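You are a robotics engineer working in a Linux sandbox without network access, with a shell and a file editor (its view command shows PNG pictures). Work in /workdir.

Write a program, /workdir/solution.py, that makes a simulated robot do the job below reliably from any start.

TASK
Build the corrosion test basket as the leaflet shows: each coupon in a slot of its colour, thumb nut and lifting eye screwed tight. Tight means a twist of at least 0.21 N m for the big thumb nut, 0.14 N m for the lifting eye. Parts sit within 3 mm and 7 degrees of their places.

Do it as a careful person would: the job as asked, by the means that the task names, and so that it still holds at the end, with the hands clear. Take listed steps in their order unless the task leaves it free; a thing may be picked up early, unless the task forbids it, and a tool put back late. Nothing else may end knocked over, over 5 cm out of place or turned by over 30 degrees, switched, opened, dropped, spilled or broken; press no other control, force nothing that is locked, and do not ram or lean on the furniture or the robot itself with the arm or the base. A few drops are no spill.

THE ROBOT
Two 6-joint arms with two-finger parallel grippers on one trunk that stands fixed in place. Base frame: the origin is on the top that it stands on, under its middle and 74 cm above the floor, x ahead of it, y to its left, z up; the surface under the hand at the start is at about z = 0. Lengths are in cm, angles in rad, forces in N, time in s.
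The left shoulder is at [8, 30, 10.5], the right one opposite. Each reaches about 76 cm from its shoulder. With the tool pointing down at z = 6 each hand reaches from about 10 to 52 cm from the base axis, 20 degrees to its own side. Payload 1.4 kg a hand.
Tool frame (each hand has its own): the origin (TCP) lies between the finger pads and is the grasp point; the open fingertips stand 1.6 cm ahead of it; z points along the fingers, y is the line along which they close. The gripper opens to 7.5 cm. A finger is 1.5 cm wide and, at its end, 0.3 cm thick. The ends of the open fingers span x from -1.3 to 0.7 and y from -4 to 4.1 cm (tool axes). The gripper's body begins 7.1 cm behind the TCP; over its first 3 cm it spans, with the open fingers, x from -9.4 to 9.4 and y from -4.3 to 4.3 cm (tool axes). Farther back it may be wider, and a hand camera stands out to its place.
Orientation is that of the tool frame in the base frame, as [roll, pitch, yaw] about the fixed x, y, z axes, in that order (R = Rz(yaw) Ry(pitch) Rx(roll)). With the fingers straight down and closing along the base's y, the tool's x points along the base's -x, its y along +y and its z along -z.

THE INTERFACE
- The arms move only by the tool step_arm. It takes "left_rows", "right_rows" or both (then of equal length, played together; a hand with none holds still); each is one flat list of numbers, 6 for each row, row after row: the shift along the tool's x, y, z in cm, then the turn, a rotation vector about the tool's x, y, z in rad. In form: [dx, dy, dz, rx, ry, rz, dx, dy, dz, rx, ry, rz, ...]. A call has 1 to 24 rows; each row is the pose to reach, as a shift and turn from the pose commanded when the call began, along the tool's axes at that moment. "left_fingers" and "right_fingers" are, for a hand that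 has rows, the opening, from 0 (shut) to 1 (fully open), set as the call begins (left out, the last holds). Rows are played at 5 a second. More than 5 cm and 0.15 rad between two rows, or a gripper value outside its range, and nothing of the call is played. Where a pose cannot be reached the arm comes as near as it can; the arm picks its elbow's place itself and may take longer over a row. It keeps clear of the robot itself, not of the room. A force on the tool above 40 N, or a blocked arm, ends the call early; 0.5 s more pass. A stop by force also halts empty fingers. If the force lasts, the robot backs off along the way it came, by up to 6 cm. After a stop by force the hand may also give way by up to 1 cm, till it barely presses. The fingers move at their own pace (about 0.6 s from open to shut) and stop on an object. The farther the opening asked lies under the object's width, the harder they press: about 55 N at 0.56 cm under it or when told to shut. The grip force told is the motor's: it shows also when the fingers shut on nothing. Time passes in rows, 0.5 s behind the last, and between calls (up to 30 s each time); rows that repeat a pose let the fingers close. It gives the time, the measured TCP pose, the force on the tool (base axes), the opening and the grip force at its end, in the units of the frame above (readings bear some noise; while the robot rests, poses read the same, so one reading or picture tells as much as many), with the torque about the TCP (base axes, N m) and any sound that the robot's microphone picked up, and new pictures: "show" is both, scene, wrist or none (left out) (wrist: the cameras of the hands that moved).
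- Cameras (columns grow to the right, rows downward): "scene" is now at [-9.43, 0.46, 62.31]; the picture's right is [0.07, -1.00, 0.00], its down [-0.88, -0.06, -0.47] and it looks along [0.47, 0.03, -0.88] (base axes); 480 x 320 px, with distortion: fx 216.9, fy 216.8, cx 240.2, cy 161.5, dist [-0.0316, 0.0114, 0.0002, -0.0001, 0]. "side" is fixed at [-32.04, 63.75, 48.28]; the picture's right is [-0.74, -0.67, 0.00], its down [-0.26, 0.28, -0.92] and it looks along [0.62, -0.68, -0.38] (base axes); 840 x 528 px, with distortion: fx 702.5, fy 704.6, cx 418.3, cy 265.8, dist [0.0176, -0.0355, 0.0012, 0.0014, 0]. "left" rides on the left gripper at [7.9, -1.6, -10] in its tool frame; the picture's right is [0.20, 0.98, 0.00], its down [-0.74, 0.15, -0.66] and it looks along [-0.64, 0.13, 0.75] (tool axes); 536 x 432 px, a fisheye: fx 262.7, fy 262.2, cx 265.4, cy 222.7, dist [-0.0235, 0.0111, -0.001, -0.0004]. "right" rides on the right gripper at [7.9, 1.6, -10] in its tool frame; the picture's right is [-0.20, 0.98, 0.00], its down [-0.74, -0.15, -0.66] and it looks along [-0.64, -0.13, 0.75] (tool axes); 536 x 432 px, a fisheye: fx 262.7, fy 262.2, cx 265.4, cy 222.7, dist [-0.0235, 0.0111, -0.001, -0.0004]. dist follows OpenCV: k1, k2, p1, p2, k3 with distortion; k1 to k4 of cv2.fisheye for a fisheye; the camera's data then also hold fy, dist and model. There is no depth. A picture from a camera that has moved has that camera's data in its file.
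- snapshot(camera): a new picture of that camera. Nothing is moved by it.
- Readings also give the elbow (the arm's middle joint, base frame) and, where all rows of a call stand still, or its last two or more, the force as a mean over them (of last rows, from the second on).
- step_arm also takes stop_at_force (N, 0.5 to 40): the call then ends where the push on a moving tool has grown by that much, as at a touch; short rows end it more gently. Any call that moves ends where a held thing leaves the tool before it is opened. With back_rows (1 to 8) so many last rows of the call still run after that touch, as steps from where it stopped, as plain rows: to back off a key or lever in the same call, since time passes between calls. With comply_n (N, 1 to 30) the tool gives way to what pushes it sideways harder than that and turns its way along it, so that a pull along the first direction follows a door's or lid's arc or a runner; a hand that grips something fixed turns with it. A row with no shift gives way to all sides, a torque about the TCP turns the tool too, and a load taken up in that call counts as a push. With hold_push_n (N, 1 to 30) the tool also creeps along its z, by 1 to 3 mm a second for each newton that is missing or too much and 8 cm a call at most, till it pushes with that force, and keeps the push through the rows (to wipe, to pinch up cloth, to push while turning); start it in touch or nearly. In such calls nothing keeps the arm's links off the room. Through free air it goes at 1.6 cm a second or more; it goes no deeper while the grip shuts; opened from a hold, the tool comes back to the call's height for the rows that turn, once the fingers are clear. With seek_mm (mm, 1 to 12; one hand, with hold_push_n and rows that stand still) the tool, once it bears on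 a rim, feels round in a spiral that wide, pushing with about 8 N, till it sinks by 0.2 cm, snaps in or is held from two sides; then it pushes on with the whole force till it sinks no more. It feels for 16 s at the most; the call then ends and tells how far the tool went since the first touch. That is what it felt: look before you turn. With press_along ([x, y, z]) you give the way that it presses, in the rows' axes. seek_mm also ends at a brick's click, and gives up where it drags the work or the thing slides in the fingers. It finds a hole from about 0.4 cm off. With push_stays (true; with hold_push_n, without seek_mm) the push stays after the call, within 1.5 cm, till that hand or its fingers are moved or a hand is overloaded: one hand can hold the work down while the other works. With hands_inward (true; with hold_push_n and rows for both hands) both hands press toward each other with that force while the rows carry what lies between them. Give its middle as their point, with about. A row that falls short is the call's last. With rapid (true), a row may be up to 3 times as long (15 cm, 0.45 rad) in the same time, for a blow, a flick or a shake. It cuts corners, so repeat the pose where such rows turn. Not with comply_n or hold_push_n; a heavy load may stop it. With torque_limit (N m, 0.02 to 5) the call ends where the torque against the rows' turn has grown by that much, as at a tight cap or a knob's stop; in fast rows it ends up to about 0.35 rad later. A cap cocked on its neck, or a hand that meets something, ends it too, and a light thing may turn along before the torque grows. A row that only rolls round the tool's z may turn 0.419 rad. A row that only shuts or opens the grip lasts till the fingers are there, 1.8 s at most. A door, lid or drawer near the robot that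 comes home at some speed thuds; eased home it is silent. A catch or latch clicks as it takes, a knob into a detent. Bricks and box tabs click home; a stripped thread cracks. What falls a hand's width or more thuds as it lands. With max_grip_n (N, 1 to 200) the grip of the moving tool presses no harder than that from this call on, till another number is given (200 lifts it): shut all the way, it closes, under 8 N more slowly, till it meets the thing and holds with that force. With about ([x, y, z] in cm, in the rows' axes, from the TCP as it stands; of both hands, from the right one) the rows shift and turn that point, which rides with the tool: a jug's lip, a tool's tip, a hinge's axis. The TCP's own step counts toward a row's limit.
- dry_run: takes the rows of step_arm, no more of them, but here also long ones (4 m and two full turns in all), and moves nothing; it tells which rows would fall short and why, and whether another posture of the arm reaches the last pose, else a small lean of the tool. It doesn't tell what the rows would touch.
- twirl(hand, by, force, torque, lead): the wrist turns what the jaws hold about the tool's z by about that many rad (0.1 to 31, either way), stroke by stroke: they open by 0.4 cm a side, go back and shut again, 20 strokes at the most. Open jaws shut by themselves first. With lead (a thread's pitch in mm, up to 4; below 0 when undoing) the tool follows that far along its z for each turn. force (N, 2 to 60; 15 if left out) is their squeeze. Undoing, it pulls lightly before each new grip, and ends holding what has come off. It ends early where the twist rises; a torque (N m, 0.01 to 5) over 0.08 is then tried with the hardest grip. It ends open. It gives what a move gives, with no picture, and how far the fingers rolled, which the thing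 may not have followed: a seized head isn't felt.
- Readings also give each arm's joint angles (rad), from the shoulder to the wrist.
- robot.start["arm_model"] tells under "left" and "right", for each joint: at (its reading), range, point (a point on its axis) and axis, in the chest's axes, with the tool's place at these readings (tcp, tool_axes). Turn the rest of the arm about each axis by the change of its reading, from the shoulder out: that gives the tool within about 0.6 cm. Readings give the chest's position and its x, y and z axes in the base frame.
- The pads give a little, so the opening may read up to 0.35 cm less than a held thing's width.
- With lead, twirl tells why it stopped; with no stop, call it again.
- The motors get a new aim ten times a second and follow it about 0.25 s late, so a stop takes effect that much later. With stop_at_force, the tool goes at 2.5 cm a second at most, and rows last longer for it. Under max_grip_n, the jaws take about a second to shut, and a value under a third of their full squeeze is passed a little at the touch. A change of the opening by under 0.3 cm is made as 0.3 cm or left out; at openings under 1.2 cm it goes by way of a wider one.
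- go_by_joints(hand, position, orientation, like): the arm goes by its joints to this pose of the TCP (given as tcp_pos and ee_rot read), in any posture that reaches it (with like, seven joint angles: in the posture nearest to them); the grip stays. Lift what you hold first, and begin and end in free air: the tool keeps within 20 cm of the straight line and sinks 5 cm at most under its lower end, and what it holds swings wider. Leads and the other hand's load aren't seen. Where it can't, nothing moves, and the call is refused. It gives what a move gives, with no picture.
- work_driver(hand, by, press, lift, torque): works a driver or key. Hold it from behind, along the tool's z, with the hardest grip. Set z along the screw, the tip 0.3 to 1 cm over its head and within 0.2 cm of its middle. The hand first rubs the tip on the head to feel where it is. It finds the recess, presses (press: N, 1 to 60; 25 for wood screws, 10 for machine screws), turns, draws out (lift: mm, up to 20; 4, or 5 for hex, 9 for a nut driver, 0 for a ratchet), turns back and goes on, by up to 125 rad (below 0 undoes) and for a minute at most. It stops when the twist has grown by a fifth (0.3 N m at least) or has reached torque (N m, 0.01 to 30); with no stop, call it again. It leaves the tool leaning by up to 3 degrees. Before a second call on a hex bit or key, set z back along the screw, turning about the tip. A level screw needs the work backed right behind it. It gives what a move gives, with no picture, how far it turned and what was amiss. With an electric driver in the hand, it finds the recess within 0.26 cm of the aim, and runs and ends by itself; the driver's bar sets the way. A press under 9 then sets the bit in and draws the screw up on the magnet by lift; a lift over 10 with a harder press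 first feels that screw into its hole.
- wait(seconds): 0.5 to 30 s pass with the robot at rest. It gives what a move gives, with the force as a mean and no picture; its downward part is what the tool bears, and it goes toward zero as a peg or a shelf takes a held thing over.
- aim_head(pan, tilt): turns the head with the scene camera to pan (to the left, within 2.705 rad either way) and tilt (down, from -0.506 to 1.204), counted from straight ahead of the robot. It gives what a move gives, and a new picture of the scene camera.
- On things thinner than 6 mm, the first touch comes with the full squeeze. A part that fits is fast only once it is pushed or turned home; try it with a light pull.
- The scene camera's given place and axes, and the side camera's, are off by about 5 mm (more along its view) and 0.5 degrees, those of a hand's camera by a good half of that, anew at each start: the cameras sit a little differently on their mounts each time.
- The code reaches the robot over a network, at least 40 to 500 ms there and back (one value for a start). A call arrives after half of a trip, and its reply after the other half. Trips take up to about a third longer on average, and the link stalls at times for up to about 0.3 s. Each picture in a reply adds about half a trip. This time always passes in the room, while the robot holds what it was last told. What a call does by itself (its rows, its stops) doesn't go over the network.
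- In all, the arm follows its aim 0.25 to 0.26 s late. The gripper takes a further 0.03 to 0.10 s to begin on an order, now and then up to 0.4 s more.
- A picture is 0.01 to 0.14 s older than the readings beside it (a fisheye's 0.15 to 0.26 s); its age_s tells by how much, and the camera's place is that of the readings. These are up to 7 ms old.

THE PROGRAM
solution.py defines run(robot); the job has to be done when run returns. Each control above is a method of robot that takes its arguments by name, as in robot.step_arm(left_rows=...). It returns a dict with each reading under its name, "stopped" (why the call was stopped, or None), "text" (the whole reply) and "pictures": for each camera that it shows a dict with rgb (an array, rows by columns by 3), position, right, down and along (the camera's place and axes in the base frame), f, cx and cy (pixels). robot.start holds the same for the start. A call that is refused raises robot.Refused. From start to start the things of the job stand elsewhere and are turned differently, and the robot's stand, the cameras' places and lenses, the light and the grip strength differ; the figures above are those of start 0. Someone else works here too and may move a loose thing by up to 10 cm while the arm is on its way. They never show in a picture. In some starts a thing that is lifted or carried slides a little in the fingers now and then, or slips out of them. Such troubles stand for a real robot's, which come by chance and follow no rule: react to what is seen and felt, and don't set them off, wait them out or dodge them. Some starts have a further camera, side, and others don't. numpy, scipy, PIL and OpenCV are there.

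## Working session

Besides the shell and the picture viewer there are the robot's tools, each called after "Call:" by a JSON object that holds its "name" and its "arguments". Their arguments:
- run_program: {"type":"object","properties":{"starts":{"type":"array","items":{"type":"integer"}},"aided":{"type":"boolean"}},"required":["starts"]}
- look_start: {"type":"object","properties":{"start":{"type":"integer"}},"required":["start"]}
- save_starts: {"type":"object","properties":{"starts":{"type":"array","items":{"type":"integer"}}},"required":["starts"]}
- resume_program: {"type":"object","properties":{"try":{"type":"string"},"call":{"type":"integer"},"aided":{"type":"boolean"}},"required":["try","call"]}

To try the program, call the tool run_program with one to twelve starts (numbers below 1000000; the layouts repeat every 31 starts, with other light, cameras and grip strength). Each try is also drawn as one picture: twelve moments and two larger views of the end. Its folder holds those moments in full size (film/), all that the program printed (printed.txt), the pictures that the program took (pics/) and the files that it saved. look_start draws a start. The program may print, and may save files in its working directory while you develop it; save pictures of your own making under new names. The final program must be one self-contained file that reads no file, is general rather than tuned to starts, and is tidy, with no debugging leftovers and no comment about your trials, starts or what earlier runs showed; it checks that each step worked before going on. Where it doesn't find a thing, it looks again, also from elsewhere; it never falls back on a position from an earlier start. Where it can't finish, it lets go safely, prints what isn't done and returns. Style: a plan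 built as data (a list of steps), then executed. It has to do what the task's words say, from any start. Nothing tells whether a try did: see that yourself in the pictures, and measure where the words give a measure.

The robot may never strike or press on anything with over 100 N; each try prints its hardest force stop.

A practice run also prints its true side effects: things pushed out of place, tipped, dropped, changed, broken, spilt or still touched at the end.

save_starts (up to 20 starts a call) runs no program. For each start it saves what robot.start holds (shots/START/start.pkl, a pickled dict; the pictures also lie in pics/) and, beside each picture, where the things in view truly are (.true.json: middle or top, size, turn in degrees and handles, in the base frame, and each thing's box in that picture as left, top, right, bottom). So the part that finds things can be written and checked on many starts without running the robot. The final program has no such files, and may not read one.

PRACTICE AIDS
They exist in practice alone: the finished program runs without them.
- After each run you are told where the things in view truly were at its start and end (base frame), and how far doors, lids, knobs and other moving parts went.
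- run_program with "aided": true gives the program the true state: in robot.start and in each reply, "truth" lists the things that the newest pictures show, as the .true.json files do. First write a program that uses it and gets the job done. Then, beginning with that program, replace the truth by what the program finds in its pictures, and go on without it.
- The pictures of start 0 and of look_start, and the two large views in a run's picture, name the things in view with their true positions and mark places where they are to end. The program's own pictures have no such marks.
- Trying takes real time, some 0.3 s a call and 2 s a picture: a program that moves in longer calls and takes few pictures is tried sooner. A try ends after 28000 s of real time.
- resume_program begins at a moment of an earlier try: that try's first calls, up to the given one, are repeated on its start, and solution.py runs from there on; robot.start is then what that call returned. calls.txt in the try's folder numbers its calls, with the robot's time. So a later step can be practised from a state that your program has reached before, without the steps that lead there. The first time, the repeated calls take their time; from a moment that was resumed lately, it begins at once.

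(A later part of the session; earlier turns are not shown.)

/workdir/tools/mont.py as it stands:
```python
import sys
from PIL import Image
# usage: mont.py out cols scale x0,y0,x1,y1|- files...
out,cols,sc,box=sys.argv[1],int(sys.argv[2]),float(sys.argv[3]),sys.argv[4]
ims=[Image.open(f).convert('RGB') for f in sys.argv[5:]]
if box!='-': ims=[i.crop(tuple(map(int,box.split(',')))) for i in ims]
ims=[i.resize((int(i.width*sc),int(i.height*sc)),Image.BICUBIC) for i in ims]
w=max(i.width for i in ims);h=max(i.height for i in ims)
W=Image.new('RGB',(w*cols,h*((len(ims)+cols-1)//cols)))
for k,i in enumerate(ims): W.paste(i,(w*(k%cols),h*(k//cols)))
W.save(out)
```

```bash
cd /workdir; sed -n 295,310p runs/048_start245/calls.txt | cut -c1-150; ls runs/048_start245/pics | grep png | awk -F_ '$1>=285 && $1<=330' | tr '\n' ' '; echo; sed -n 340,366p runs/048_start243/calls.txt | cut -c1-110; cat runs/048_start245/pics/000_left.json; cat src/c_vision.py | sed -n 1,75p; cat src/f_arm.py | sed -n 1,110p
```

```text
295 760.3 s step_arm
296 766.1 s step_arm
297 770.1 s step_arm
298 771.5 s aim_head
299 772.2 s snapshot
300 778.9 s step_arm
301 782.2 s step_arm
302 782.8 s snapshot
303 786.1 s step_arm
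304 786.6 s snapshot
305 791.1 s step_arm
306 791.6 s snapshot
307 795.1 s step_arm
308 795.7 s snapshot
309 799.0 s step_arm
310 799.5 s snapshot
291_right.png 292_scene.png 295_right.png 302_right.png 310_right.png 323_right.png 324_scene.png 326_right.png 
340 702.3 s snapshot
341 708.0 s step_arm
342 710.4 s step_arm
343 710.5 s snapshot
344 714.0 s step_arm
345 714.1 s snapshot
346 718.9 s step_arm
347 718.9 s snapshot
348 721.4 s step_arm
349 721.5 s snapshot
350 728.6 s step_arm
351 731.6 s step_arm
352 731.7 s snapshot
353 734.8 s step_arm
354 734.9 s snapshot
355 738.4 s step_arm
356 738.5 s snapshot
357 738.8 s snapshot
358 744.5 s step_arm
359 746.0 s step_arm
360 746.1 s snapshot
361 748.8 s step_arm
362 748.9 s snapshot
363 756.0 s step_arm
364 758.8 s step_arm
365 764.2 s step_arm
366 766.2 s step_arm
{"position": [31.78, 27.97, 21.92], "right": [-0.2073, 0.9783, -0.002], "down": [0.7548, 0.1612, 0.6359], "along": [0.6224, 0.1303, -0.7719], "f": 262.7, "cx": 265.4, "cy": 222.7, "fy": 262.2, "dist": [-0.0235, 0.0111, -0.001, -0.0004], "model": "fisheye", "age_s": 0.201}# ---------------------------------------------------------------- pictures

GREY, RED, BLUE = (1 / 3, 1 / 3, 1 / 3), (1, 0, 0), (0, 0, 1)


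class View:
    """A picture with its lens and the camera's pose in the base frame."""

    def __init__(self, picture):
        self.rgb = np.asarray(picture["rgb"], np.float32)
        self.focal = np.array([picture["f"], picture.get("fy", picture["f"])])
        self.centre = np.array([picture["cx"], picture["cy"]])
        self.fisheye = picture.get("model") == "fisheye"
        self.k = np.array(picture.get("dist", [0] * 5), float)
        self.pose = np.eye(4)
        axes = np.stack([picture[name] for name in ("right", "down", "along")], 1)
        self.pose[:3, :3] = Rotation.from_matrix(axes).as_matrix()
        self.pose[:3, 3] = picture["position"]

    def pixels(self, points):
        """Pixels of points given in the camera's axes."""
        xy, z, k = points[..., :2], points[..., 2], self.k
        r = np.maximum(np.linalg.norm(xy, axis=-1), 1e-9)
        if self.fisheye:
            a = np.arctan2(r, z)
            a2 = a * a
            bent = a * (1 + a2 * (k[0] + a2 * (k[1] + a2 * (k[2] + a2 * k[3]))))
        else:
            a = np.minimum(r / np.maximum(z, 1e-3), 3)
            bent = a * (1 + a * a * (k[0] + a * a * k[1]))
        return xy * (bent / r)[..., None] * self.focal + self.centre

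    def project(self, points):
        return self.pixels(apply(inv(self.pose), points))

    def inside(self, uv, border=3):
        rows, cols = self.rgb.shape[:2]
        ok = (uv[..., 0] > border) & (uv[..., 0] < cols - 1 - border)
        ok &= (uv[..., 1] > border) & (uv[..., 1] < rows - 1 - border)
        if self.fisheye:
            ok &= np.linalg.norm(uv - self.centre, axis=-1) < 1.02 * self.focal[0] - border
        return ok

    def sample(self, uv):
        uv = uv.astype(np.float32)
        flat = uv if uv.ndim == 3 else uv[None]
        got = cv2.remap(self.rgb, flat[..., 0], flat[..., 1], cv2.INTER_CUBIC, borderMode=cv2.BORDER_REPLICATE)
        return got if uv.ndim == 3 else got[0]


# An edge is a row: its point, its direction (the shape lies to the left, as the camera sees it),
# the colour mix in which the shape is the brighter side, and 1 where either side may be brighter.

def edge_rows(points, directions, mix):
    either = mix is None
    return np.c_[points, directions, np.tile([*(GREY if either else mix), either], (len(points), 1))]


def dark(mix):
    return tuple(-m for m in mix)


def ring(centre, radius, mix=None, count=24, span=(0, 2 * PI)):
    a = span[0] + (np.arange(count) + 0.5) / count * (span[1] - span[0])
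    c, s, o = np.cos(a), np.sin(a), np.zeros(count)
    return edge_rows(np.asarray(centre) + radius * np.c_[c, s, o], np.c_[-s, c, o], mix)


def line(a, b, mix=None, count=6, trim=0.12):
    a, b = np.asarray(a, float), np.asarray(b, float)
    length = norm(b - a)
    along = np.linspace(trim, length - trim, count) if count > 1 else np.array([length / 2])
    way = (b - a) / length
    return edge_rows(a + along[:, None] * way, np.tile(way, (count, 1)), mix)

# ---------------------------------------------------------------- calibration and motion

class Trouble(Exception):
    """A step did not work out."""


class Calibration:
    """A Kalman filter over both arms' errors and the places of the large things that their cameras see.

    An arm has six joint offsets, three joint compliances, and six errors each of its camera's mount and its base."""

    ARM_SPREAD = np.r_[[1.5 * DEG] * 6, 0.1 * DEG, 0.15 * DEG, 0.5 * DEG,
                       0.16, 0.16, 0.32, [0.004] * 3, 0.45, 0.25, 0.25, 0.35 * DEG, 0.45 * DEG, 0]
    ARM_MEAN = np.r_[[0] * 6, 0.05 * DEG, 0.08 * DEG, 0.5 * DEG, [0] * 6, 0, 0, -0.15, 0, -0.7 * DEG, 0]
    PLAY = np.diag(np.square([0.09, 0.09, 0.07, 0.003, 0.003, 0.003]))
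    LANDMARKS = ("foot", "carrier", "keeper", "rack")

    def __init__(self):
        self.slots = {"left": np.arange(21), "right": np.arange(21, 42)}
        self.slots.update({name: 42 + 3 * i + np.arange(3) for i, name in enumerate(self.LANDMARKS)})
        self.state = np.r_[self.ARM_MEAN, self.ARM_MEAN, np.zeros(12)]
        self.covariance = np.diag(np.r_[self.ARM_SPREAD, self.ARM_SPREAD, np.ones(12)] ** 2)

    def joint_errors(self, side, q, state=None):
        x = (self.state if state is None else state)[self.slots[side]]
        return x[:6] + (x[6:9] * gravity_torques(q)) @ np.eye(6)[1:4]

    def mount_error(self, side, state=None):
        x = (self.state if state is None else state)[self.slots[side]]
        return pose(x[9:12], x[12:15])

    def base_error(self, side, state=None):
        x = (self.state if state is None else state)[self.slots[side]]
        return pose(SHOULDERS[side] + x[15:18], x[18:]) @ pose(-SHOULDERS[side])

    def landmark(self, name, state=None):
        x, y, yaw = (self.state if state is None else state)[self.slots[name]]
        return at(x, y, 0, yaw)

    def put(self, name, T, spread=(1.0, 1.0, 0.3)):
        """Starts afresh with a landmark that is new or has moved."""
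        slot = self.slots[name]
        self.state[slot] = T[0, 3], T[1, 3], yaw_of(T)
        self.covariance[slot, :] = self.covariance[:, slot] = 0
        self.covariance[slot, slot] = np.square(spread)

    def doubt(self, side):
        """Takes an arm's joint offsets to be as little known as at first."""
        slot = self.slots[side][:6]
        self.covariance[slot, slot] += self.ARM_SPREAD[:6] ** 2

    def jacobian(self, predict, slots):
        back, J = inv(predict(self.state)), np.zeros((6, len(self.state)))
        for i in slots:
            J[:, i] = twist(back @ predict(self.state + 1e-5 * (np.arange(len(self.state)) == i))) / 1e-5
        return J

    def update(self, predict, slots, seen, information, noise, gate=60.0):
        """Takes in that the pose predict(state) was seen; False, and no change, where the two cannot agree."""
        noise = np.linalg.inv(information + 1e-3 * np.eye(6)) + noise
        before = self.state
        for _ in range(2):
            J = self.jacobian(predict, slots)
            surprise = twist(inv(predict(self.state)) @ seen) + J @ (self.state - before)
            expected = J @ self.covariance @ J.T + noise
            gain = self.covariance @ J.T @ np.linalg.inv(expected)
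            self.state = before + gain @ surprise
        if surprise @ np.linalg.solve(expected, surprise) > gate:
            self.state = before
            return False
        self.covariance = self.covariance - gain @ expected @ gain.T
        return True


class Arm:
    """One arm. Poses given to it and told by it are true ones: the calibration is applied here."""

    FRICTION = np.array([5, 9, 10, 10, 9, 6]) * 1e-3
    DITHER = np.array([5, 10, -12, 12, 10, 8]) * 1e-3
    STIFFNESS = np.array([80, 80, 80, 10, 10, 10])
    OPEN = 7.5

    def __init__(self, robot, side, calibration):
        self.robot, self.side, self.calibration = robot, side, calibration
        self.take_in(robot.start)
        self.mount = inv(forward(side, self.read)) @ View(robot.start["pictures"][side]).pose
        self.aim, self.aim_known = self.read, False
        self.droop, self.load, self.parked = np.zeros(6), 0.0, False
        self.handle, self.shunned = None, []

    def take_in(self, reply):
        T = np.eye(4)
        T[:3, :3] = Rotation.from_euler("xyz", reply[self.side + "_ee_rot"]).as_matrix()
        T[:3, 3] = reply[self.side + "_tcp_pos"]
        self.read = inverse(self.side, T)
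        self.gap = reply[self.side + "_finger_gap"]
        self.force = np.array(reply[self.side + "_ft_force"])
        self.torque = np.array(reply[self.side + "_wrist_torque"])

    @property
    def joints(self):
        return self.read + self.calibration.joint_errors(self.side, self.read)

    @property
    def pose(self):
        return self.pose_at(self.joints)

    def pose_at(self, q, state=None):
        return self.calibration.base_error(self.side, state) @ forward(self.side, q)
```

```bash
cd /workdir; cat > scratch/pm.py <<'E'
import glob,os,sys
def picmap(run):
    calls=[l.split() for l in open(run+'/calls.txt') if l[0].isdigit()]
    shots=[int(c[0]) for c in calls if c[3] in('snapshot','aim_head')]
    pics=sorted((p for p in glob.glob(run+'/pics/*.png') if not os.path.basename(p).startswith('000')),key=lambda p:int(os.path.basename(p).split('_')[0]))
    return dict(zip(shots,pics)),len(shots),len(pics)
if __name__=='__main__':
    m,a,b=picmap(sys.argv[1]); print(a,b); print({k:os.path.basename(v) for k,v in m.items() if int(sys.argv[2])<=k<=int(sys.argv[3])})
E
python3 scratch/pm.py runs/048_start245 296 312; python3 scratch/pm.py runs/048_start243 318 364;python3 scratch/pm.py runs/048_start236 490 506; sed -n 505,545p runs/048_start243/log.txt | cut -c1-200
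```

```text
428 428
{298: '339_scene.png', 299: '340_scene.png', 302: '343_right.png', 304: '345_right.png', 306: '347_right.png', 308: '349_right.png', 310: '351_right.png', 312: '353_right.png'}
219 219
{320: '357_right.png', 321: '358_scene.png', 327: '364_left.png', 339: '377_scene.png', 340: '378_scene.png', 343: '381_left.png', 345: '383_left.png', 347: '385_left.png', 349: '387_left.png', 352: '390_left.png', 354: '392_left.png', 356: '394_left.png', 357: '395_scene.png', 360: '398_left.png', 362: '400_left.png'}
232 232
{493: '533_scene.png', 494: '534_scene.png', 497: '537_left.png', 499: '539_left.png', 501: '541_left.png', 503: '543_left.png', 505: '545_left.png', 506: '546_scene.png'}
[ 307  635.9]   fit147 in_hand_coupon6 share 0.83 n 29 moved [-0.01 -0.01  0.    0.06  0.07  0.06]
[ 307  635.9]   fit148 in_hand_coupon6 share 0.78 n 29 moved [-0.07  0.03  0.01  0.52  0.48 -0.7 ]
[ 307  635.9]   fit149 in_hand_coupon6 share 0.83 n 29 moved [-0.01 -0.01  0.    0.06  0.07  0.06]
[ 307  635.9]   fit150 in_hand_coupon6 share 0.83 n 29 moved [-0.01 -0.01  0.    0.06  0.07  0.06]
[ 307  635.9]   fit151 in_hand_coupon6 share 0.78 n 29 moved [-0.07  0.03  0.01  0.52  0.48 -0.7 ]
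[ 307  635.9] ...=see True right coupon 6 est [21.66  9.87  6.37] yaw 37.3 tilt 0.0 inhand [ 3.43 -0.03  6.05] TRUE [21.5, 10.1, 9.8] z0 6.3 yaw -142.0 tilt 0
[ 307  635.9]   fit152 sight_foot share 0.81 n 126 moved [-0.04  0.07 -0.09  0.01 -0.08 -0.19]
[ 307  635.9] ...=see True right foot est [24.1  11.99  0.08] yaw -82.3 tilt 0.1 TRUE [23.8, 12.3, 7.4] z0 0.0 yaw -82.0 tilt 0
[ 310  641.1] ...=settle None miss [0.09 0.02 0.04] rot [ 0.05 -0.07  0.1 ] droop [ 3  1 -1  0 -4 -3]
[ 311  643.2] ...=push_to 0.84 to 0.40 rel [ 0.1   0.05  1.24  0.32 -0.39 -0.11] F [-0.8 -0.1  2.8]
[ 311  643.2] ..=enter False coupon 6 at -0.16
[ 312  644.6] ..=push_to 0.17 to 2.20 rel [ 0.11  0.14  2.37  0.09 -0.36  0.13] F [ 0.5 -0.1 -0.5]
[ 314  648.0] ...=settle None miss [ 0.04 -0.06 -0.08] rot [ 0.07 -0.07 -0.04] droop [ 3  2 -5  3 -3 -4]
[ 315  650.2] ...=push_to 0.41 to 0.40 rel [ 0.11  0.1   0.81  0.12 -0.49 -0.  ] F [0.3 1.9 0.3]
[ 315  650.2] ..=enter True coupon 6 at -0.59
[ 316  651.8] ..=push_to 0.45 to -0.45 rel [ 0.19  0.01  0.    0.04 -0.37 -0.19] F [ 0.  -1.7 -1.3]
[ 316  651.8] .let_go coupon 6
[ 318  653.9] ..=fingers None tcp [20.7   9.37  8.94] lean 35 gap 1.23 F [-0.1 -0.3 -0.6] lag [ 2  1 -3  1 -3 -3]
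[ 320  655.7]   fit153 sight_foot share 0.79 n 127 moved [-0.01  0.15 -0.1  -0.07 -0.23 -0.23]
[ 320  655.7] ..=see True right foot est [24.09 11.97  0.08] yaw -82.4 tilt 0.2 TRUE [23.8, 12.3, 7.4] z0 0.0 yaw -82.0 tilt 0
[ 320  655.7]   fit154 refine_coupon6 share 0.83 n 30 moved [ 0.01  0.01  0.02 -0.05 -0.32 -0.37]
[ 320  655.7] .=see True right coupon 6 est [21.24  9.78  1.99] yaw 37.6 tilt 0.2 local [  1.8   -3.12   0.4    0.     0.   120.01] TRUE [21.2, 9.9, 5.5] z0 2.0 yaw -142.0 tilt 4
[ 320  655.7] STATE 320 11 fit guard rod 1
[ 320  655.7] fit <fit guard rod 1>
[ 320  655.7] .fetch <fit guard rod 1>
[ 320  655.7] ..review
[ 321  655.7] ..pick guard rod 1 grip(2.3 left w1.0 lean 20/20 to carrier)
[ 321  655.7] ...=route [[ 1.29  0.23  1.51  0.89 -0.33 -0.55],[ 1.28  0.45  0.68  1.49 -0.33 -0.54],[-1.49 -0.1   0.96  1.26 -0.    0.  ],[-1.5   0.    1.35  1.3   0.    0.  ]] right to [  8.13 -61.7
[ 324  669.1] ...=route [[-0.86  0.67  0.98  1.27  0.25  0.82]] left to [36.55 -4.1  11.39] lean 20
[ 327  677.5]   fit155 sight_keeper share 0.94 n 63 moved [-0.17  0.02 -0.01  0.04  0.22 -0.  ]
[ 327  677.5]   fit156 sight_rack share 0.79 n 109 moved [-0.05 -0.01  0.16  0.03 -0.07 -0.07]
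[ 327  677.5] ...=see True left rack est [34.89 -0.88 -0.04] yaw -0.8 tilt 0.1
[ 329  681.9] ...=settle None miss [-0.03  0.02 -0.28] rot [-0.09  0.06 -0.1 ] droop [ 2 -3 -7  2 -3 -3]
[ 330  684.2] ...=fingers None tcp [36.55 -4.06  7.41] lean 20 gap 0.87 F [ 0.1 -0.7 -1.1] lag [  2   0 -14   7  -1  -3]
[ 331  686.5] ..=pick None tcp [36.7  -4.18 10.79] lean 20 gap 0.87 F [ 0.2  0.3 -0.5] lag [ 1 -2  0  1 -2 -2]
[ 331  686.5] .insert guard rod 1 1.40 0.00
[ 331  686.5] ..take_aim guard rod 1 1.40 0
[ 331  686.5] ...=route [[-0.73  0.09  1.75  1.08  0.25  0.84]] left to [30.23  9.16 11.95] lean 20
[ 334  690.4] SIMULATED SLIP at [33.64  3.68 12.6 ]
[ 334  690.4] TROUBLE simulated slip
[ 334  690.4] recover <fit guard rod 1>
```

```bash
cd /workdir; python3 tools/mont.py scratch/m.png 3 1 - runs/048_start245/pics/{340_scene,343_right,345_right}.png runs/048_start243/pics/{378_scene,398_left,400_left}.png runs/048_start236/pics/{534_scene,541_left,543_left}.png
```

```text
(no output)
```

View /workdir/scratch/m.png

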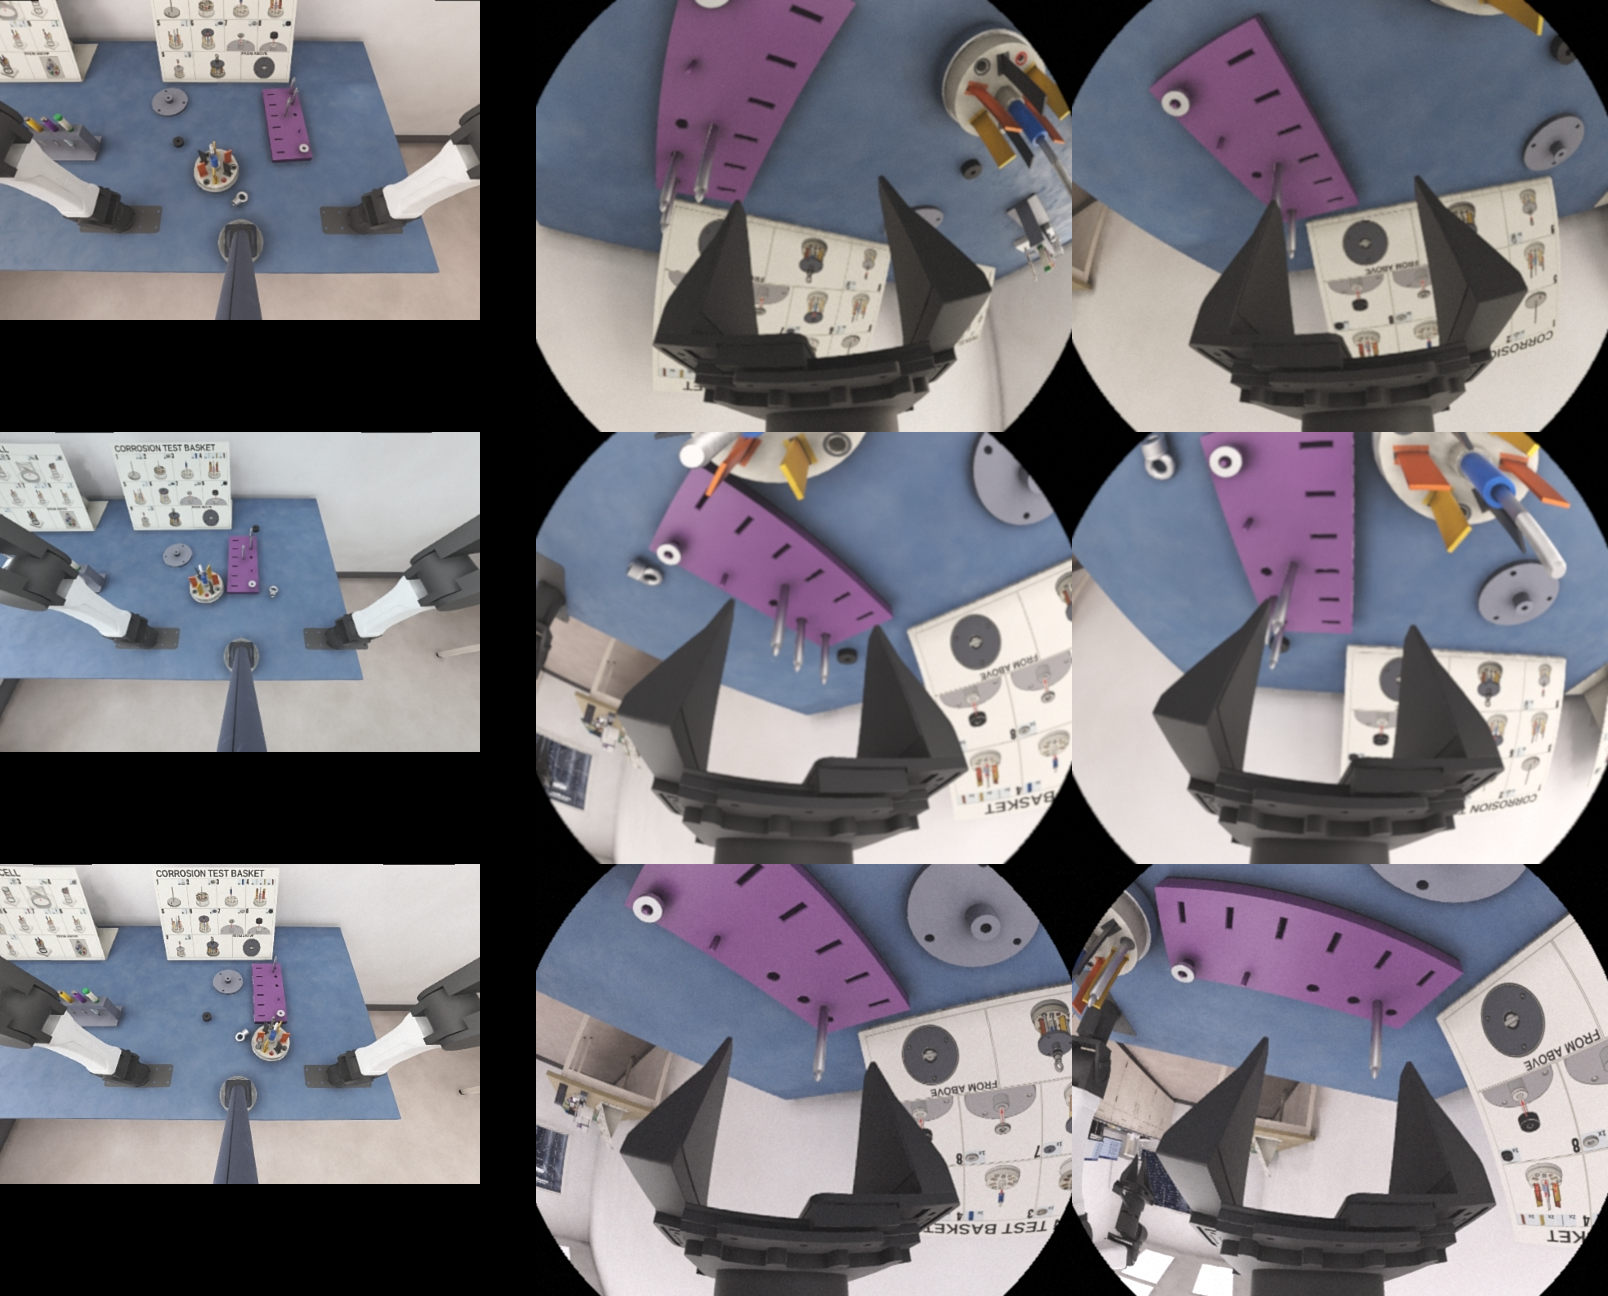

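```bash
cd /workdir; sed -n 75,170p src/c_vision.py; cat src/d_fit.py; sed -n 110,135p src/f_arm.py; grep -n "def look" -A12 src/f_arm.py
```

```text
def flanks(eye, centre, radius, low, high, mix=None, count=8):
    """The two outlines of an upright cylinder seen from eye."""
    to_eye = eye[:2] - centre[:2]
    if norm(to_eye) < 1.3 * radius:
        return np.zeros((0, 10))
    facing, half = np.arctan2(to_eye[1], to_eye[0]), np.arccos(radius / norm(to_eye))
    right, left = (np.r_[centre[:2], 0] + polar(radius, facing + s * half) for s in (1, -1))
    return np.r_[line(right + low * UP, right + high * UP, mix, count),
                 line(left + high * UP, left + low * UP, mix, count)]


def near_arc(eye, centre, radius, mix=None, count=16, share=0.9, far=False):
    """The part of a level circle that faces the eye (or faces away)."""
    to_eye = eye[:2] - np.asarray(centre)[:2]
    if norm(to_eye) < 1.15 * radius:
        return ring(centre, radius, mix, count) if far else np.zeros((0, 10))
    facing, half = np.arctan2(to_eye[1], to_eye[0]), np.arccos(radius / norm(to_eye))
    if far:
        facing, half = facing + PI, PI - half
    return ring(centre, radius, mix, count, (facing - share * half, facing + share * half))


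def placed(T, edges):
    out = edges.copy()
    out[:, :3] = apply(T, edges[:, :3])
    out[:, 3:6] = edges[:, 3:6] @ T[:3, :3].T
    return out


# A solid is convex: rows (normal, offset) of the planes that bound it.

def prism(radius, low, high, x=0.0, y=0.0, sides=16):
    normals = np.array([polar(1, 2 * PI * i / sides) for i in range(sides)])
    return np.r_[np.c_[normals, normals @ [x, y, 0] + radius], [[0, 0, 1, high], [0, 0, -1, -low]]]


def block(low, high):
    return np.r_[np.c_[np.eye(3), high], np.c_[-np.eye(3), -np.asarray(low, float)]]


def solid_at(T, solid):
    normals = solid[:, :3] @ T[:3, :3].T
    return np.c_[normals, solid[:, 3] + normals @ T[:3, 3]]


def hidden(eye, points, solids, margin):
    """Which points lie behind one of the solids, each grown by margin."""
    rays, out = points - eye, np.zeros(len(points), bool)
    for solid in solids:
        slope = rays @ solid[:, :3].T
        slope[np.abs(slope) < 1e-9] = 1e-9
        hit = (solid[:, 3] + margin - solid[:, :3] @ eye) / slope
        enter = np.where(slope < 0, hit, 0).max(1)
        leave = np.where(slope > 0, hit, 1).min(1)
        out |= np.maximum(enter, 0) < np.minimum(leave, 1)
    return out


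GLOW = 0.13  # pixels by which the bright side of an edge spreads
SLOPE_KERNEL = np.array([[-0.03, -0.14, -0.33, -0.30, 0, 0.30, 0.33, 0.14, 0.03]], np.float32)


def find_edges(view, edges, reach):
    """Looks across each edge (in camera axes) for a step in the picture.

    Returns the edge's pixel, its outward normal, the step's offset along that normal, and the step's height."""
    uv = view.pixels(edges[:, :3])
    along = view.pixels(edges[:, :3] + 0.01 * edges[:, 3:6]) - uv
    along /= np.maximum(np.linalg.norm(along, axis=1, keepdims=True), 1e-9)
    normal = np.c_[-along[:, 1], along[:, 0]]
    offsets = np.arange(-np.ceil(reach) - 2.5, np.ceil(reach) + 2.6, 0.5)
    across = uv[:, None] + offsets[:, None] * normal[:, None]
    colours = sum(view.sample(across + side * along[:, None]) for side in (-0.8, 0, 0.8)) / 3
    slopes = -cv2.filter2D(colours, -1, SLOPE_KERNEL, borderType=cv2.BORDER_REPLICATE)
    height = np.where(edges[:, 9:] > 0, np.sqrt((slopes ** 2).mean(2)), np.einsum("nkc,nc->nk", slopes, edges[:, 6:9]))
    left, middle, right = height[:, :-2], height[:, 1:-1], height[:, 2:]
    offsets = offsets[1:-1]
    merit = np.where((middle >= left) & (middle > right) & (np.abs(offsets) <= reach), np.maximum(middle, 0), 0)
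    merit = np.sqrt(merit) * np.exp(-0.5 * (offsets / reach) ** 2)
    rows, best = np.arange(len(uv)), merit.argmax(1)
    a, b, c = left[rows, best], middle[rows, best], right[rows, best]
    offset = offsets[best] + 0.25 * np.clip((c - a) / np.maximum(2 * b - a - c, 1e-6), -1, 1)
    offset -= GLOW * np.sign(slopes[rows, best + 1].sum(1))
    return uv, normal, offset, np.where((merit[rows, best] > 0) & view.inside(uv), b, 0)


def visible_edges(view, model, T, screens):
    """The model's edges at pose T that no screen (a solid in the base frame) hides, in the model's own axes."""
    edges = model(apply(inv(T), view.pose[:3, 3]))
    points = apply(T, edges[:, :3])
    return edges[view.inside(view.project(points)) & ~hidden(view.pose[:3, 3], points, screens, 0.12)]


def search(view, model, guesses, span, step, screens=(), plane=np.eye(3)[:2]):
    """Slides the model from each guess over a grid in the plane of two axes. Returns the pose that matches best."""
    smooth = cv2.GaussianBlur(view.rgb, (0, 0), 1.3)
    slope_u, slope_v = (cv2.Sobel(smooth, -1, *order, scale=1 / 8) for order in ((1, 0), (0, 1)))
    grid = np.arange(-round(span / step), round(span / step) + 1) * step
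    shifts = np.array([(x, y) for x in grid for y in grid if np.hypot(x, y) <= span + step / 2]) @ plane
    to_camera, best = inv(view.pose), (guesses[0], 0.0)
    for guess in guesses:
        edges = placed(to_camera @ guess, visible_edges(view, model, guess, screens))
        if len(edges) < 8:
            continue
        points = edges[:, :3] + (shifts @ to_camera[:3, :3].T)[:, None]
        uv = view.pixels(points)
        along = view.pixels(edges[:, :3] + 0.01 * edges[:, 3:6]) - view.pixels(edges[:, :3])
        along /= np.maximum(np.linalg.norm(along, axis=1, keepdims=True), 1e-9)
        u, v = uv[..., 0].astype(np.float32), uv[..., 1].astype(np.float32)
        du, dv = cv2.remap(slope_u, u, v, cv2.INTER_LINEAR), cv2.remap(slope_v, u, v, cv2.INTER_LINEAR)
        inward = du * along[:, 1:] - dv * along[:, :1]
        askew = np.sqrt(((du * along[:, :1] + dv * along[:, 1:]) ** 2).mean(2))
        height = np.where(edges[:, 9] > 0, np.sqrt((inward ** 2).mean(2)), (inward * edges[:, 6:9]).sum(2))
        score = (height / (np.abs(height) + 2 * askew + 3) * view.inside(uv)).sum(1)
        if score.max() > best[1]:
            best = moved(guess, shifts[score.argmax()]), score.max()
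    return best[0]


class Fit:
    """A model's pose after fitting, how well the picture fixes it, and the share of its edges that were found."""

    def __init__(self, T, information, share, count):
        self.pose, self.information, self.share, self.count = T, information, share, count


def fit(view, model, guess, spread, screens=(), reaches=(4, 3, 2, 1.5, 1.5), least_step=5.0, prior=None):
    """Moves the model onto the picture's edges; spread is how far it may lie off the prior, in its own axes."""
    T, to_camera = guess, inv(view.pose)
    prior = guess if prior is None else prior
    stiffness = np.diag(1 / np.square(spread))
    for reach in reaches:
        edges = visible_edges(view, model, T, screens)
        if len(edges) < 6:
            return Fit(T, np.zeros((6, 6)), 0.0, 0)
        uv, normal, offset, height = find_edges(view, placed(to_camera @ T, edges), reach)
        nudged = [apply(to_camera @ T @ pose(d[:3], d[3:]), edges[:, :3]) for d in np.eye(6) * 1e-4]
        J = np.stack([((view.pixels(p) - uv) * normal).sum(1) for p in nudged], 1) / 1e-4
        trust = np.where(height > least_step, height / (height + 3 * least_step), 0) / 0.35 ** 2
        pull = stiffness @ twist(inv(T) @ prior)
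        d, scale = np.zeros(6), reach / 2
        for _ in range(5):
            weight = trust / (1 + ((offset - J @ d) / scale) ** 2) ** 2
            information = J.T @ (weight[:, None] * J)
            d = np.linalg.solve(information + stiffness, J.T @ (weight * offset) + pull)
            scale = max(0.85 * scale, reach / 3)
        T = T @ pose(d[:3], d[3:])
    found = (trust > 0) & (np.abs(offset - J @ d) < 0.6)
    return Fit(T, information, float(found.mean()), int(found.sum()))



    def joints_at(self, T):
        return inverse(self.side, inv(self.calibration.base_error(self.side)) @ T)

    def camera(self, state=None):
        q = self.read + self.calibration.joint_errors(self.side, self.read, state)
        return self.pose_at(q, state) @ self.mount @ self.calibration.mount_error(self.side, state)

    def look(self):
        view = View(self.robot.snapshot(camera=self.side)["pictures"][self.side])
        view.pose = self.camera()
        return view

    def reading_for(self, q):
        return q - self.calibration.joint_errors(self.side, q)

    def slack(self, T):
        """How far the joints stay inside their limits at tool pose T, or a stack of poses.

        It is below zero out of reach, and next to none near a posture that the arm has failed to get to."""
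        q = self.reading_for(self.joints_at(T))
        slack = np.minimum(q - JOINT_LOW, JOINT_HIGH - q).min(-1)
        for other in self.shunned:
            slack = np.minimum(slack, np.maximum(np.linalg.norm((q - other) * JOINT_LEVERS, axis=-1) / 10 - 0.5, 0.01))
        return slack

118:    def look(self):
119-        view = View(self.robot.snapshot(camera=self.side)["pictures"][self.side])
120-        view.pose = self.camera()
121-        return view
122-
123-    def reading_for(self, q):
124-        return q - self.calibration.joint_errors(self.side, q)
125-
126-    def slack(self, T):
127-        """How far the joints stay inside their limits at tool pose T, or a stack of poses.
128-
129-        It is below zero out of reach, and next to none near a posture that the arm has failed to get to."""
130-        q = self.reading_for(self.joints_at(T))
```

```bash
cd /workdir; for s in 235 241 242 239; do echo == $s; grep -n "SIMULATED\|TROUBLE\|=inspect\|pick " runs/048_start$s/log.txt | cut -c1-220 | awk '/SIMUL/{c++} c==1 || c==2' | head -24; done; echo; sed -n 245,330p runs/048_start236/log.txt | grep -v "fit[0-9]\|route" | cut -c1-220
```

```text
== 235
145:[  87  213.4] SIMULATED SLIP at [16.02 -6.67 11.85]
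146:[  87  213.4] TROUBLE simulated slip
167:[ 104  251.5] ..=inspect [right,] sleeve est [15.63 -7.34  1.02] yaw 32.2 tilt 90.0 TRUE [15.4, -9.0, 0.9] z0 -0.2 yaw -148.0 tilt 90
171:[ 105  251.5] ..pick sleeve grip(1.7 left w1.8 lean -65/65 to foot)
179:[ 115  286.4] ..=pick None tcp [15.66 -7.72  4.38] lean 24 gap 1.65 F [-0.1 -0.1 -0.1] lag [ -1 -11  -6   7   0   2]
209:[ 130  314.6] ..pick coupon 1 grip(2.3 left w0.3 lean 10/10 to carrier)
215:[ 137  336.9] ..=pick None tcp [ 21.28 -10.9   10.72] lean 10 gap 0.21 F [-1.2  1.1 -1.2] lag [ 3  4 -7  5 -6 -4]
242:[ 150  357.7] ..pick coupon 2 grip(2.3 left w0.3 lean 15/15 to carrier)
248:[ 155  369.4] ..=pick None tcp [ 25.65 -10.57  10.5 ] lean 15 gap 0.21 F [-0.9  2.3 -1.1] lag [ 6  4 -9  6 -2 -6]
275:[ 166  385.3] ..pick coupon 3 grip(2.3 right w0.3 lean 15/15 to carrier)
283:[ 175  415.1] ..=pick None tcp [ 30.26 -10.16  10.62] lean 15 gap 0.21 F [-0.3 -1.3 -1. ] lag [-2 -5  4 -1  0  2]
310:[ 188  437.6] ..pick coupon 4 grip(2.4 right w0.3 lean 15/15 to carrier)
317:[ 195  455.5] ..=pick None tcp [ 34.68 -10.18  10.28] lean 15 gap 0.21 F [ 2.3  0.8 -0.3] lag [  4 -10   8  -3  -1  -2]
344:[ 208  478.1] ..pick coupon 5 grip(2.3 right w0.3 lean 15/15 to carrier)
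350:[ 215  495.2] ..=pick None tcp [38.76 -9.69  9.93] lean 15 gap 0.21 F [2.1 1.2 0.9] lag [  4 -16   8  -1  -6  -5]
354:[ 218  499.7] SIMULATED SLIP at [38.62 -8.57 17.17]
355:[ 218  499.7] TROUBLE simulated slip
379:[ 235  535.7] ..=inspect [right,] coupon 5 est [39.97 -5.46 -0.2 ] yaw -87.5 tilt 90.0 TRUE [34.8, -5.9, 0.2] z0 0.0 yaw -88.0 tilt 90
389:[ 238  544.1] TROUBLE no grip suits the coupon 5
401:[ 243  553.6] TROUBLE no grip suits the coupon 5
412:[ 254  581.3] .=inspect [right,] coupon 5 est [39.96 -5.49 -0.2 ] yaw -87.4 tilt 90.0 TRUE [34.8, -5.9, 0.2] z0 0.0 yaw -88.0 tilt 90
418:[ 260  594.4] .=inspect None coupon 5 est [55.5   5.72  0.15] yaw 0.0 tilt 90.0 TRUE [41.4, -9.5, 3.9] z0 0.4 yaw -85.0 tilt 0
436:[ 275  627.9] .=inspect None coupon 5 est [19.32 48.    0.15] yaw 35.5 tilt 90.0 TRUE [18.5, 10.3, 5.5] z0 2.0 yaw -118.0 tilt 0
444:[ 282  644.3] .=inspect [left,] coupon 5 est [40.01 -5.48 -0.21] yaw -87.7 tilt 90.0 TRUE [34.8, -5.9, 0.2] z0 0.0 yaw -88.0 tilt 90
== 241
780:[ 475 1091.4] SIMULATED SLIP at [ 31.48 -10.3   26.47]
781:[ 475 1091.4] TROUBLE simulated slip
807:[ 492 1124.5] ..=inspect [right,] guard rod 2 est [ 41.87 -28.71   0.23] yaw -64.5 tilt 90.0 TRUE [39.0, -29.5, 0.5] z0 0.0 yaw 117.0 tilt 90
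811:[ 493 1124.5] ..pick guard rod 2 grip(2.2 right w1.0 lean -50/50 to rack)
819:[ 501 1143.7] ..=pick None tcp [ 36.29 -31.14   4.56] lean 40 gap 0.86 F [ 0.7 -0.4 -0.2] lag [ -2 -10  -9   7  -1   4]
840:[ 514 1168.0] ..pick guard rod 2 grip(2.6 right w1.0 lean 0/0 to carrier)
846:[ 520 1182.1] ..=pick None tcp [ 27.6  -11.92  10.49] lean 0 gap 0.86 F [ 0.7  1.1 -0.1] lag [-3 -8 -3  7 -1  5]
873:[ 534 1206.5] ..pick guard rod 3 grip(2.6 right w1.0 lean 0/0 to carrier)
879:[ 541 1224.8] ..=pick None tcp [35.01 -8.28 10.03] lean 0 gap 0.86 F [-0.1 -0.4 -1.1] lag [ -4  -9 -13  14  -2   1]
906:[ 553 1241.9] ..pick keeper grip(2.4 left w2.4 lean 20/20 to foot)
913:[ 562 1269.2] ..=pick None tcp [39.59 20.03  5.59] lean 20 gap 2.29 F [-0.1  0.3 -1.1] lag [ -1  -6 -12   6  -1  -4]
917:[ 565 1274.1] SIMULATED SLIP at [29.54 10.47 14.36]
918:[ 565 1274.1] TROUBLE simulated slip
940:[ 578 1298.7] ..pick keeper grip(2.4 left w2.4 lean 20/20 to foot)
946:[ 585 1315.0] ..=pick None tcp [35.42 14.65  5.51] lean 20 gap 2.33 F [ 0.8 -1.1 -0.5] lag [  1 -11  -4  10   5   0]
977:[ 601 1342.2] ..pick washer grip(2.4 right w2.5 lean 10/10 to foot)
985:[ 612 1377.0] ..=pick None tcp [ 16.11 -17.49   7.07] lean 10 gap 2.33 F [0.3 0.1 0. ] lag [-3 -1 -1  8 -4  1]
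== 242
153:[  90  223.7] SIMULATED SLIP at [ 17.64 -11.88  11.17]
154:[  90  223.7] TROUBLE simulated slip
165:[ 101  250.6] ..=inspect [right,] sleeve est [ 22.37 -14.56   0.76] yaw -86.5 tilt 90.0 TRUE [21.0, -14.2, 0.9] z0 -0.3 yaw 95.0 tilt 90
169:[ 102  250.6] ..pick sleeve grip(1.9 left w1.8 lean -90/90 to None)
178:[ 111  282.8] ..=pick None tcp [ 21.18 -14.51   4.37] lean 0 gap 1.67 F [-1.1  2.7 -1.2] lag [  3   0 -17  11 -11  -1]
199:[ 120  299.9] ..pick sleeve grip(2.2 left w1.8 lean -50/50 to foot)
207:[ 127  318.0] ..=pick None tcp [26.13  8.62  4.7 ] lean 40 gap 1.63 F [ 1.  -0.6  0. ] lag [ 4  3 -7  8 -6 -1]
237:[ 144  350.5] ..pick coupon 1 grip(2.3 right w0.3 lean 15/15 to carrier)
245:[ 153  381.5] ..=pick None tcp [25.24 -2.87 10.57] lean 15 gap 0.22 F [0.2 1.7 0.1] lag [-3 -6 -3 -2  2  0]
272:[ 165  401.7] ..pick coupon 2 grip(2.5 left w0.3 lean 10/10 to carrier)
280:[ 174  433.9] ..=pick None tcp [29.46 -3.09 10.49] lean 10 gap 0.22 F [ 1.  -0.7  0.2] lag [ 2  7 -6  3 -6  1]
284:[ 177  438.9] SIMULATED SLIP at [17.02 -5.16 12.81]
285:[ 177  438.9] TROUBLE simulated slip
309:[ 200  511.2] ..=inspect None coupon 2 est [18.79 -2.62  1.88] yaw 73.6 tilt 90.0 TRUE [23.1, -3.2, 2.9] z0 1.8 yaw -105.0 tilt 75
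311:[ 200  511.2] ..=inspect None coupon 2 est [35.72 68.47  0.15] yaw 0.0 tilt 90.0 TRUE [34.4, -2.9, 3.9] z0 0.4 yaw -96.0 tilt 0
329:[ 210  528.8] ..=inspect None coupon 2 est [18.67 -2.8   3.45] yaw 64.6 tilt 90.0 TRUE [23.1, -3.2, 2.9] z0 1.8 yaw -105.0 tilt 75
336:[ 219  553.6] ..=inspect None coupon 2 est [39.23 33.    0.95] yaw 0.0 tilt 90.0 TRUE [34.4, -2.9, 3.9] z0 0.4 yaw -96.0 tilt 0
341:[ 223  563.4] ..=inspect None coupon 2 est [54.78  0.93  0.15] yaw 0.0 tilt 90.0 TRUE [46.9, -4.2, 3.9] z0 0.4 yaw -96.0 tilt 0
348:[ 232  591.0] ..=inspect None coupon 2 est [61.17  2.58  0.15] yaw 0.0 tilt 90.0 TRUE [46.9, -4.2, 3.9] z0 0.4 yaw -96.0 tilt 0
364:[ 245  632.7] ..=inspect [left,] coupon 2 est [25.82 -3.52  2.69] yaw -83.2 tilt 90.0 TRUE [23.1, -3.2, 2.9] z0 1.8 yaw -105.0 tilt 75
375:[ 248  638.9] TROUBLE no grip suits the coupon 2
388:[ 253  651.3] TROUBLE no grip suits the coupon 2
399:[ 264  680.5] .=inspect [right,] coupon 2 est [19.02 -1.49  1.99] yaw 64.9 tilt 90.0 TRUE [23.1, -3.2, 2.9] z0 1.8 yaw -105.0 tilt 75
401:[ 264  680.5] .=inspect None coupon 2 est [35.64 68.57  0.15] yaw 0.0 tilt 90.0 TRUE [34.4, -2.9, 3.9] z0 0.4 yaw -96.0 tilt 0
== 239
144:[  83  234.8] SIMULATED SLIP at [ 46.65 -19.52  11.56]
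145:[  83  234.8] TROUBLE simulated slip
156:[  88  244.0] ..pick sleeve grip(2.1 right w1.8 lean -30/30 to foot)
163:[  93  258.2] ..=pick None tcp [ 46.4  -19.6    6.69] lean 30 gap 1.67 F [ 1.3 -0.6 -0.9] lag [ 0 -6  4 -1  1  0]
193:[ 109  289.2] ..pick coupon 1 grip(2.4 right w0.3 lean 15/15 to carrier)
200:[ 116  310.1] ..=pick None tcp [20.92 -7.07 10.48] lean 15 gap 0.22 F [-0.6  0.2 -0.6] lag [-3 -1 -5  3  8  3]
204:[ 119  314.8] SIMULATED SLIP at [22.49 -1.82 12.5 ]
205:[ 119  314.8] TROUBLE simulated slip
225:[ 136  355.8] ..=inspect None coupon 1 est [25.97 -5.86  7.39] yaw -108.0 tilt 140.2 TRUE [24.7, -5.3, 4.7] z0 1.8 yaw -92.0 tilt 37
242:[ 145  375.3] ..=inspect [left,] coupon 1 est [21.81 -5.46  1.45] yaw 82.9 tilt 42.8 TRUE [24.7, -5.3, 4.7] z0 1.8 yaw -92.0 tilt 37
246:[ 146  375.3] ..pick coupon 1 grip(2.2 left w2.0 lean 50/50 to carrier)
254:[ 153  393.6] TROUBLE the fingers missed the coupon 1
265:[ 158  401.5] ..pick coupon 1 grip(2.2 left w2.0 lean 50/50 to carrier)
273:[ 164  418.2] TROUBLE the fingers missed the coupon 1
293:[ 181  460.9] ..=inspect [left,] coupon 1 est [25.75 -5.42  7.68] yaw -91.2 tilt 141.6 TRUE [24.7, -5.3, 4.7] z0 1.8 yaw -92.0 tilt 37
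311:[ 195  501.1] .=inspect [left,] coupon 1 est [26.11 -3.29  7.39] yaw -116.1 tilt 145.4 TRUE [24.7, -5.3, 4.7] z0 1.8 yaw -92.0 tilt 37
328:[ 204  518.7] .=inspect [left,] coupon 1 est [21.87 -5.5   1.4 ] yaw 82.0 tilt 40.3 TRUE [24.7, -5.3, 4.7] z0 1.8 yaw -92.0 tilt 37
346:[ 223  572.1] .=inspect None coupon 1 est [22.25 65.78  1.  ] yaw -135.0 tilt 90.0 TRUE [24.7, -5.3, 4.7] z0 1.8 yaw -92.0 tilt 37
354:[ 235  603.0] .=inspect None coupon 1 est [37.8   0.5   1.95] yaw 0.0 tilt 90.0 TRUE [38.8, -6.9, 3.9] z0 0.4 yaw -90.0 tilt 0
361:[ 245  645.2] .=inspect None coupon 1 est [56.33 66.12  0.15] yaw 0.0 tilt 90.0 TRUE [43.0, -6.9, 3.9] z0 0.4 yaw -90.0 tilt 0
362:[ 245  645.2] TROUBLE cannot find the coupon 1
368:[ 248  650.6] ..pick coupon 1 grip(2.2 left w2.0 lean 50/50 to carrier)
376:[ 255  674.0] TROUBLE the fingers missed the coupon 1
391:[ 263  687.2] ..pick coupon 1 grip(2.2 left w2.0 lean 50/50 to carrier)

[ 149  322.7] SIMULATED SLIP at [ 21.28 -10.37  19.12]
[ 149  322.7] TROUBLE simulated slip
[ 149  322.7] recover <fit coupon 1>
[ 150  324.5] .=fingers None tcp [ 21.28 -10.38  19.14] lean 28 gap 1.5 F [ 0.1 -0.1 -0.4] lag [ -5 -12 -13  -5  12  13]
[ 151  326.5] .hunt coupon 1
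[ 155  336.7] ..inspect coupon 1 [26.07 -9.11]
[ 163  364.2] ...=find [[ 21.17 -12.8    1.92],0.77] 
[ 163  364.2] ...=see True left coupon 1 est [ 21.14 -13.42   1.92] yaw 123.9 tilt 90.0 TRUE [23.7, -10.8, 3.0] z0 1.8 yaw -71.0 tilt 76
[ 163  364.2] ..=inspect [left,] coupon 1 est [ 21.14 -13.42   1.92] yaw 123.9 tilt 90.0 TRUE [23.7, -10.8, 3.0] z0 1.8 yaw -71.0 tilt 76
[ 163  364.2] fit <fit coupon 1>
[ 163  364.2] .fetch <fit coupon 1>
[ 163  364.2] ..review
[ 164  364.2] ..pick coupon 1 grip(1.3 left w2.0 lean -57/57 to carrier)
[ 166  372.6] ...=see False left coupon 1 est [ 21.14 -13.42   1.92] yaw 123.9 tilt 90.0 TRUE [23.7, -10.8, 3.0] z0 1.8 yaw -71.0 tilt 76
[ 166  372.6] ...seek left coupon 1
[ 166  372.6] ....locate coupon 1
[ 166  372.6] .....look_at coupon 1 [left,right]
[ 172  393.2] ......=see True right coupon 1 est [ 21.14 -12.45   1.9 ] yaw 115.3 tilt 90.0 TRUE [23.7, -10.8, 3.0] z0 1.8 yaw -71.0 tilt 76
[ 172  393.2] ....acquaint left
[ 172  393.2] .....look_at foot [left]
[ 177  411.1] ......=see True left foot est [ 16.64 -10.13   0.  ] yaw -92.9 tilt 0.0 TRUE [16.2, -10.1, 7.4] z0 0.0 yaw -92.0 tilt 0
[ 177  411.1] ..=pick None tcp [15.09 -5.08 15.2 ] lean 20 gap 7.5 F [ 0.1 -0.7 -0.1] lag [ 2  3 -1 -3  1  4]
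[ 177  411.1] ..review
[ 178  411.1] ..pick coupon 1 grip(1.7 left w2.0 lean -75/75 to None)
[ 181  418.5] ...=see False left coupon 1 est [27.47 -9.46  1.9 ] yaw -64.7 tilt 90.0 TRUE [23.7, -10.8, 3.0] z0 1.8 yaw -71.0 tilt 76
[ 181  418.5] ...seek left coupon 1
[ 181  418.5] ....locate coupon 1
[ 181  418.5] .....look_at coupon 1 [left,right]
[ 186  437.8] ......=see True right coupon 1 est [27.36 -9.48  1.99] yaw -67.1 tilt 90.0 TRUE [23.7, -10.8, 3.0] z0 1.8 yaw -71.0 tilt 76
[ 186  437.8] ....acquaint left
[ 186  437.8] .....look_at foot [left]
[ 191  455.6] ......=see True left foot est [ 16.64 -10.13   0.  ] yaw -92.9 tilt 0.0 TRUE [16.2, -10.1, 7.4] z0 0.0 yaw -92.0 tilt 0
[ 191  455.6] ..=pick None tcp [15.18 -5.05 15.17] lean 20 gap 7.5 F [-0.2  0.3  0.5] lag [ 0  4 -4 -1  2  3]
[ 191  455.6] ..review
[ 192  455.6] ..pick coupon 1 grip(1.7 left w2.0 lean -75/75 to None)
[ 195  463.0] ...=see False left coupon 1 est [27.36 -9.48  1.99] yaw -67.1 tilt 90.0 TRUE [23.7, -10.8, 3.0] z0 1.8 yaw -71.0 tilt 76
[ 195  463.0] ...seek left coupon 1
[ 195  463.0] ....locate coupon 1
[ 195  463.0] .....look_at coupon 1 [left,right]
[ 200  483.8] ......=see False right coupon 1 est [27.36 -9.48  1.99] yaw -67.1 tilt 90.0 TRUE [23.7, -10.8, 3.0] z0 1.8 yaw -71.0 tilt 76
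[ 203  487.7] ......=see True right coupon 1 est [27.37 -9.43  1.95] yaw -68.5 tilt 90.0 TRUE [23.7, -10.8, 3.0] z0 1.8 yaw -71.0 tilt 76
[ 203  487.7] ....acquaint left
```

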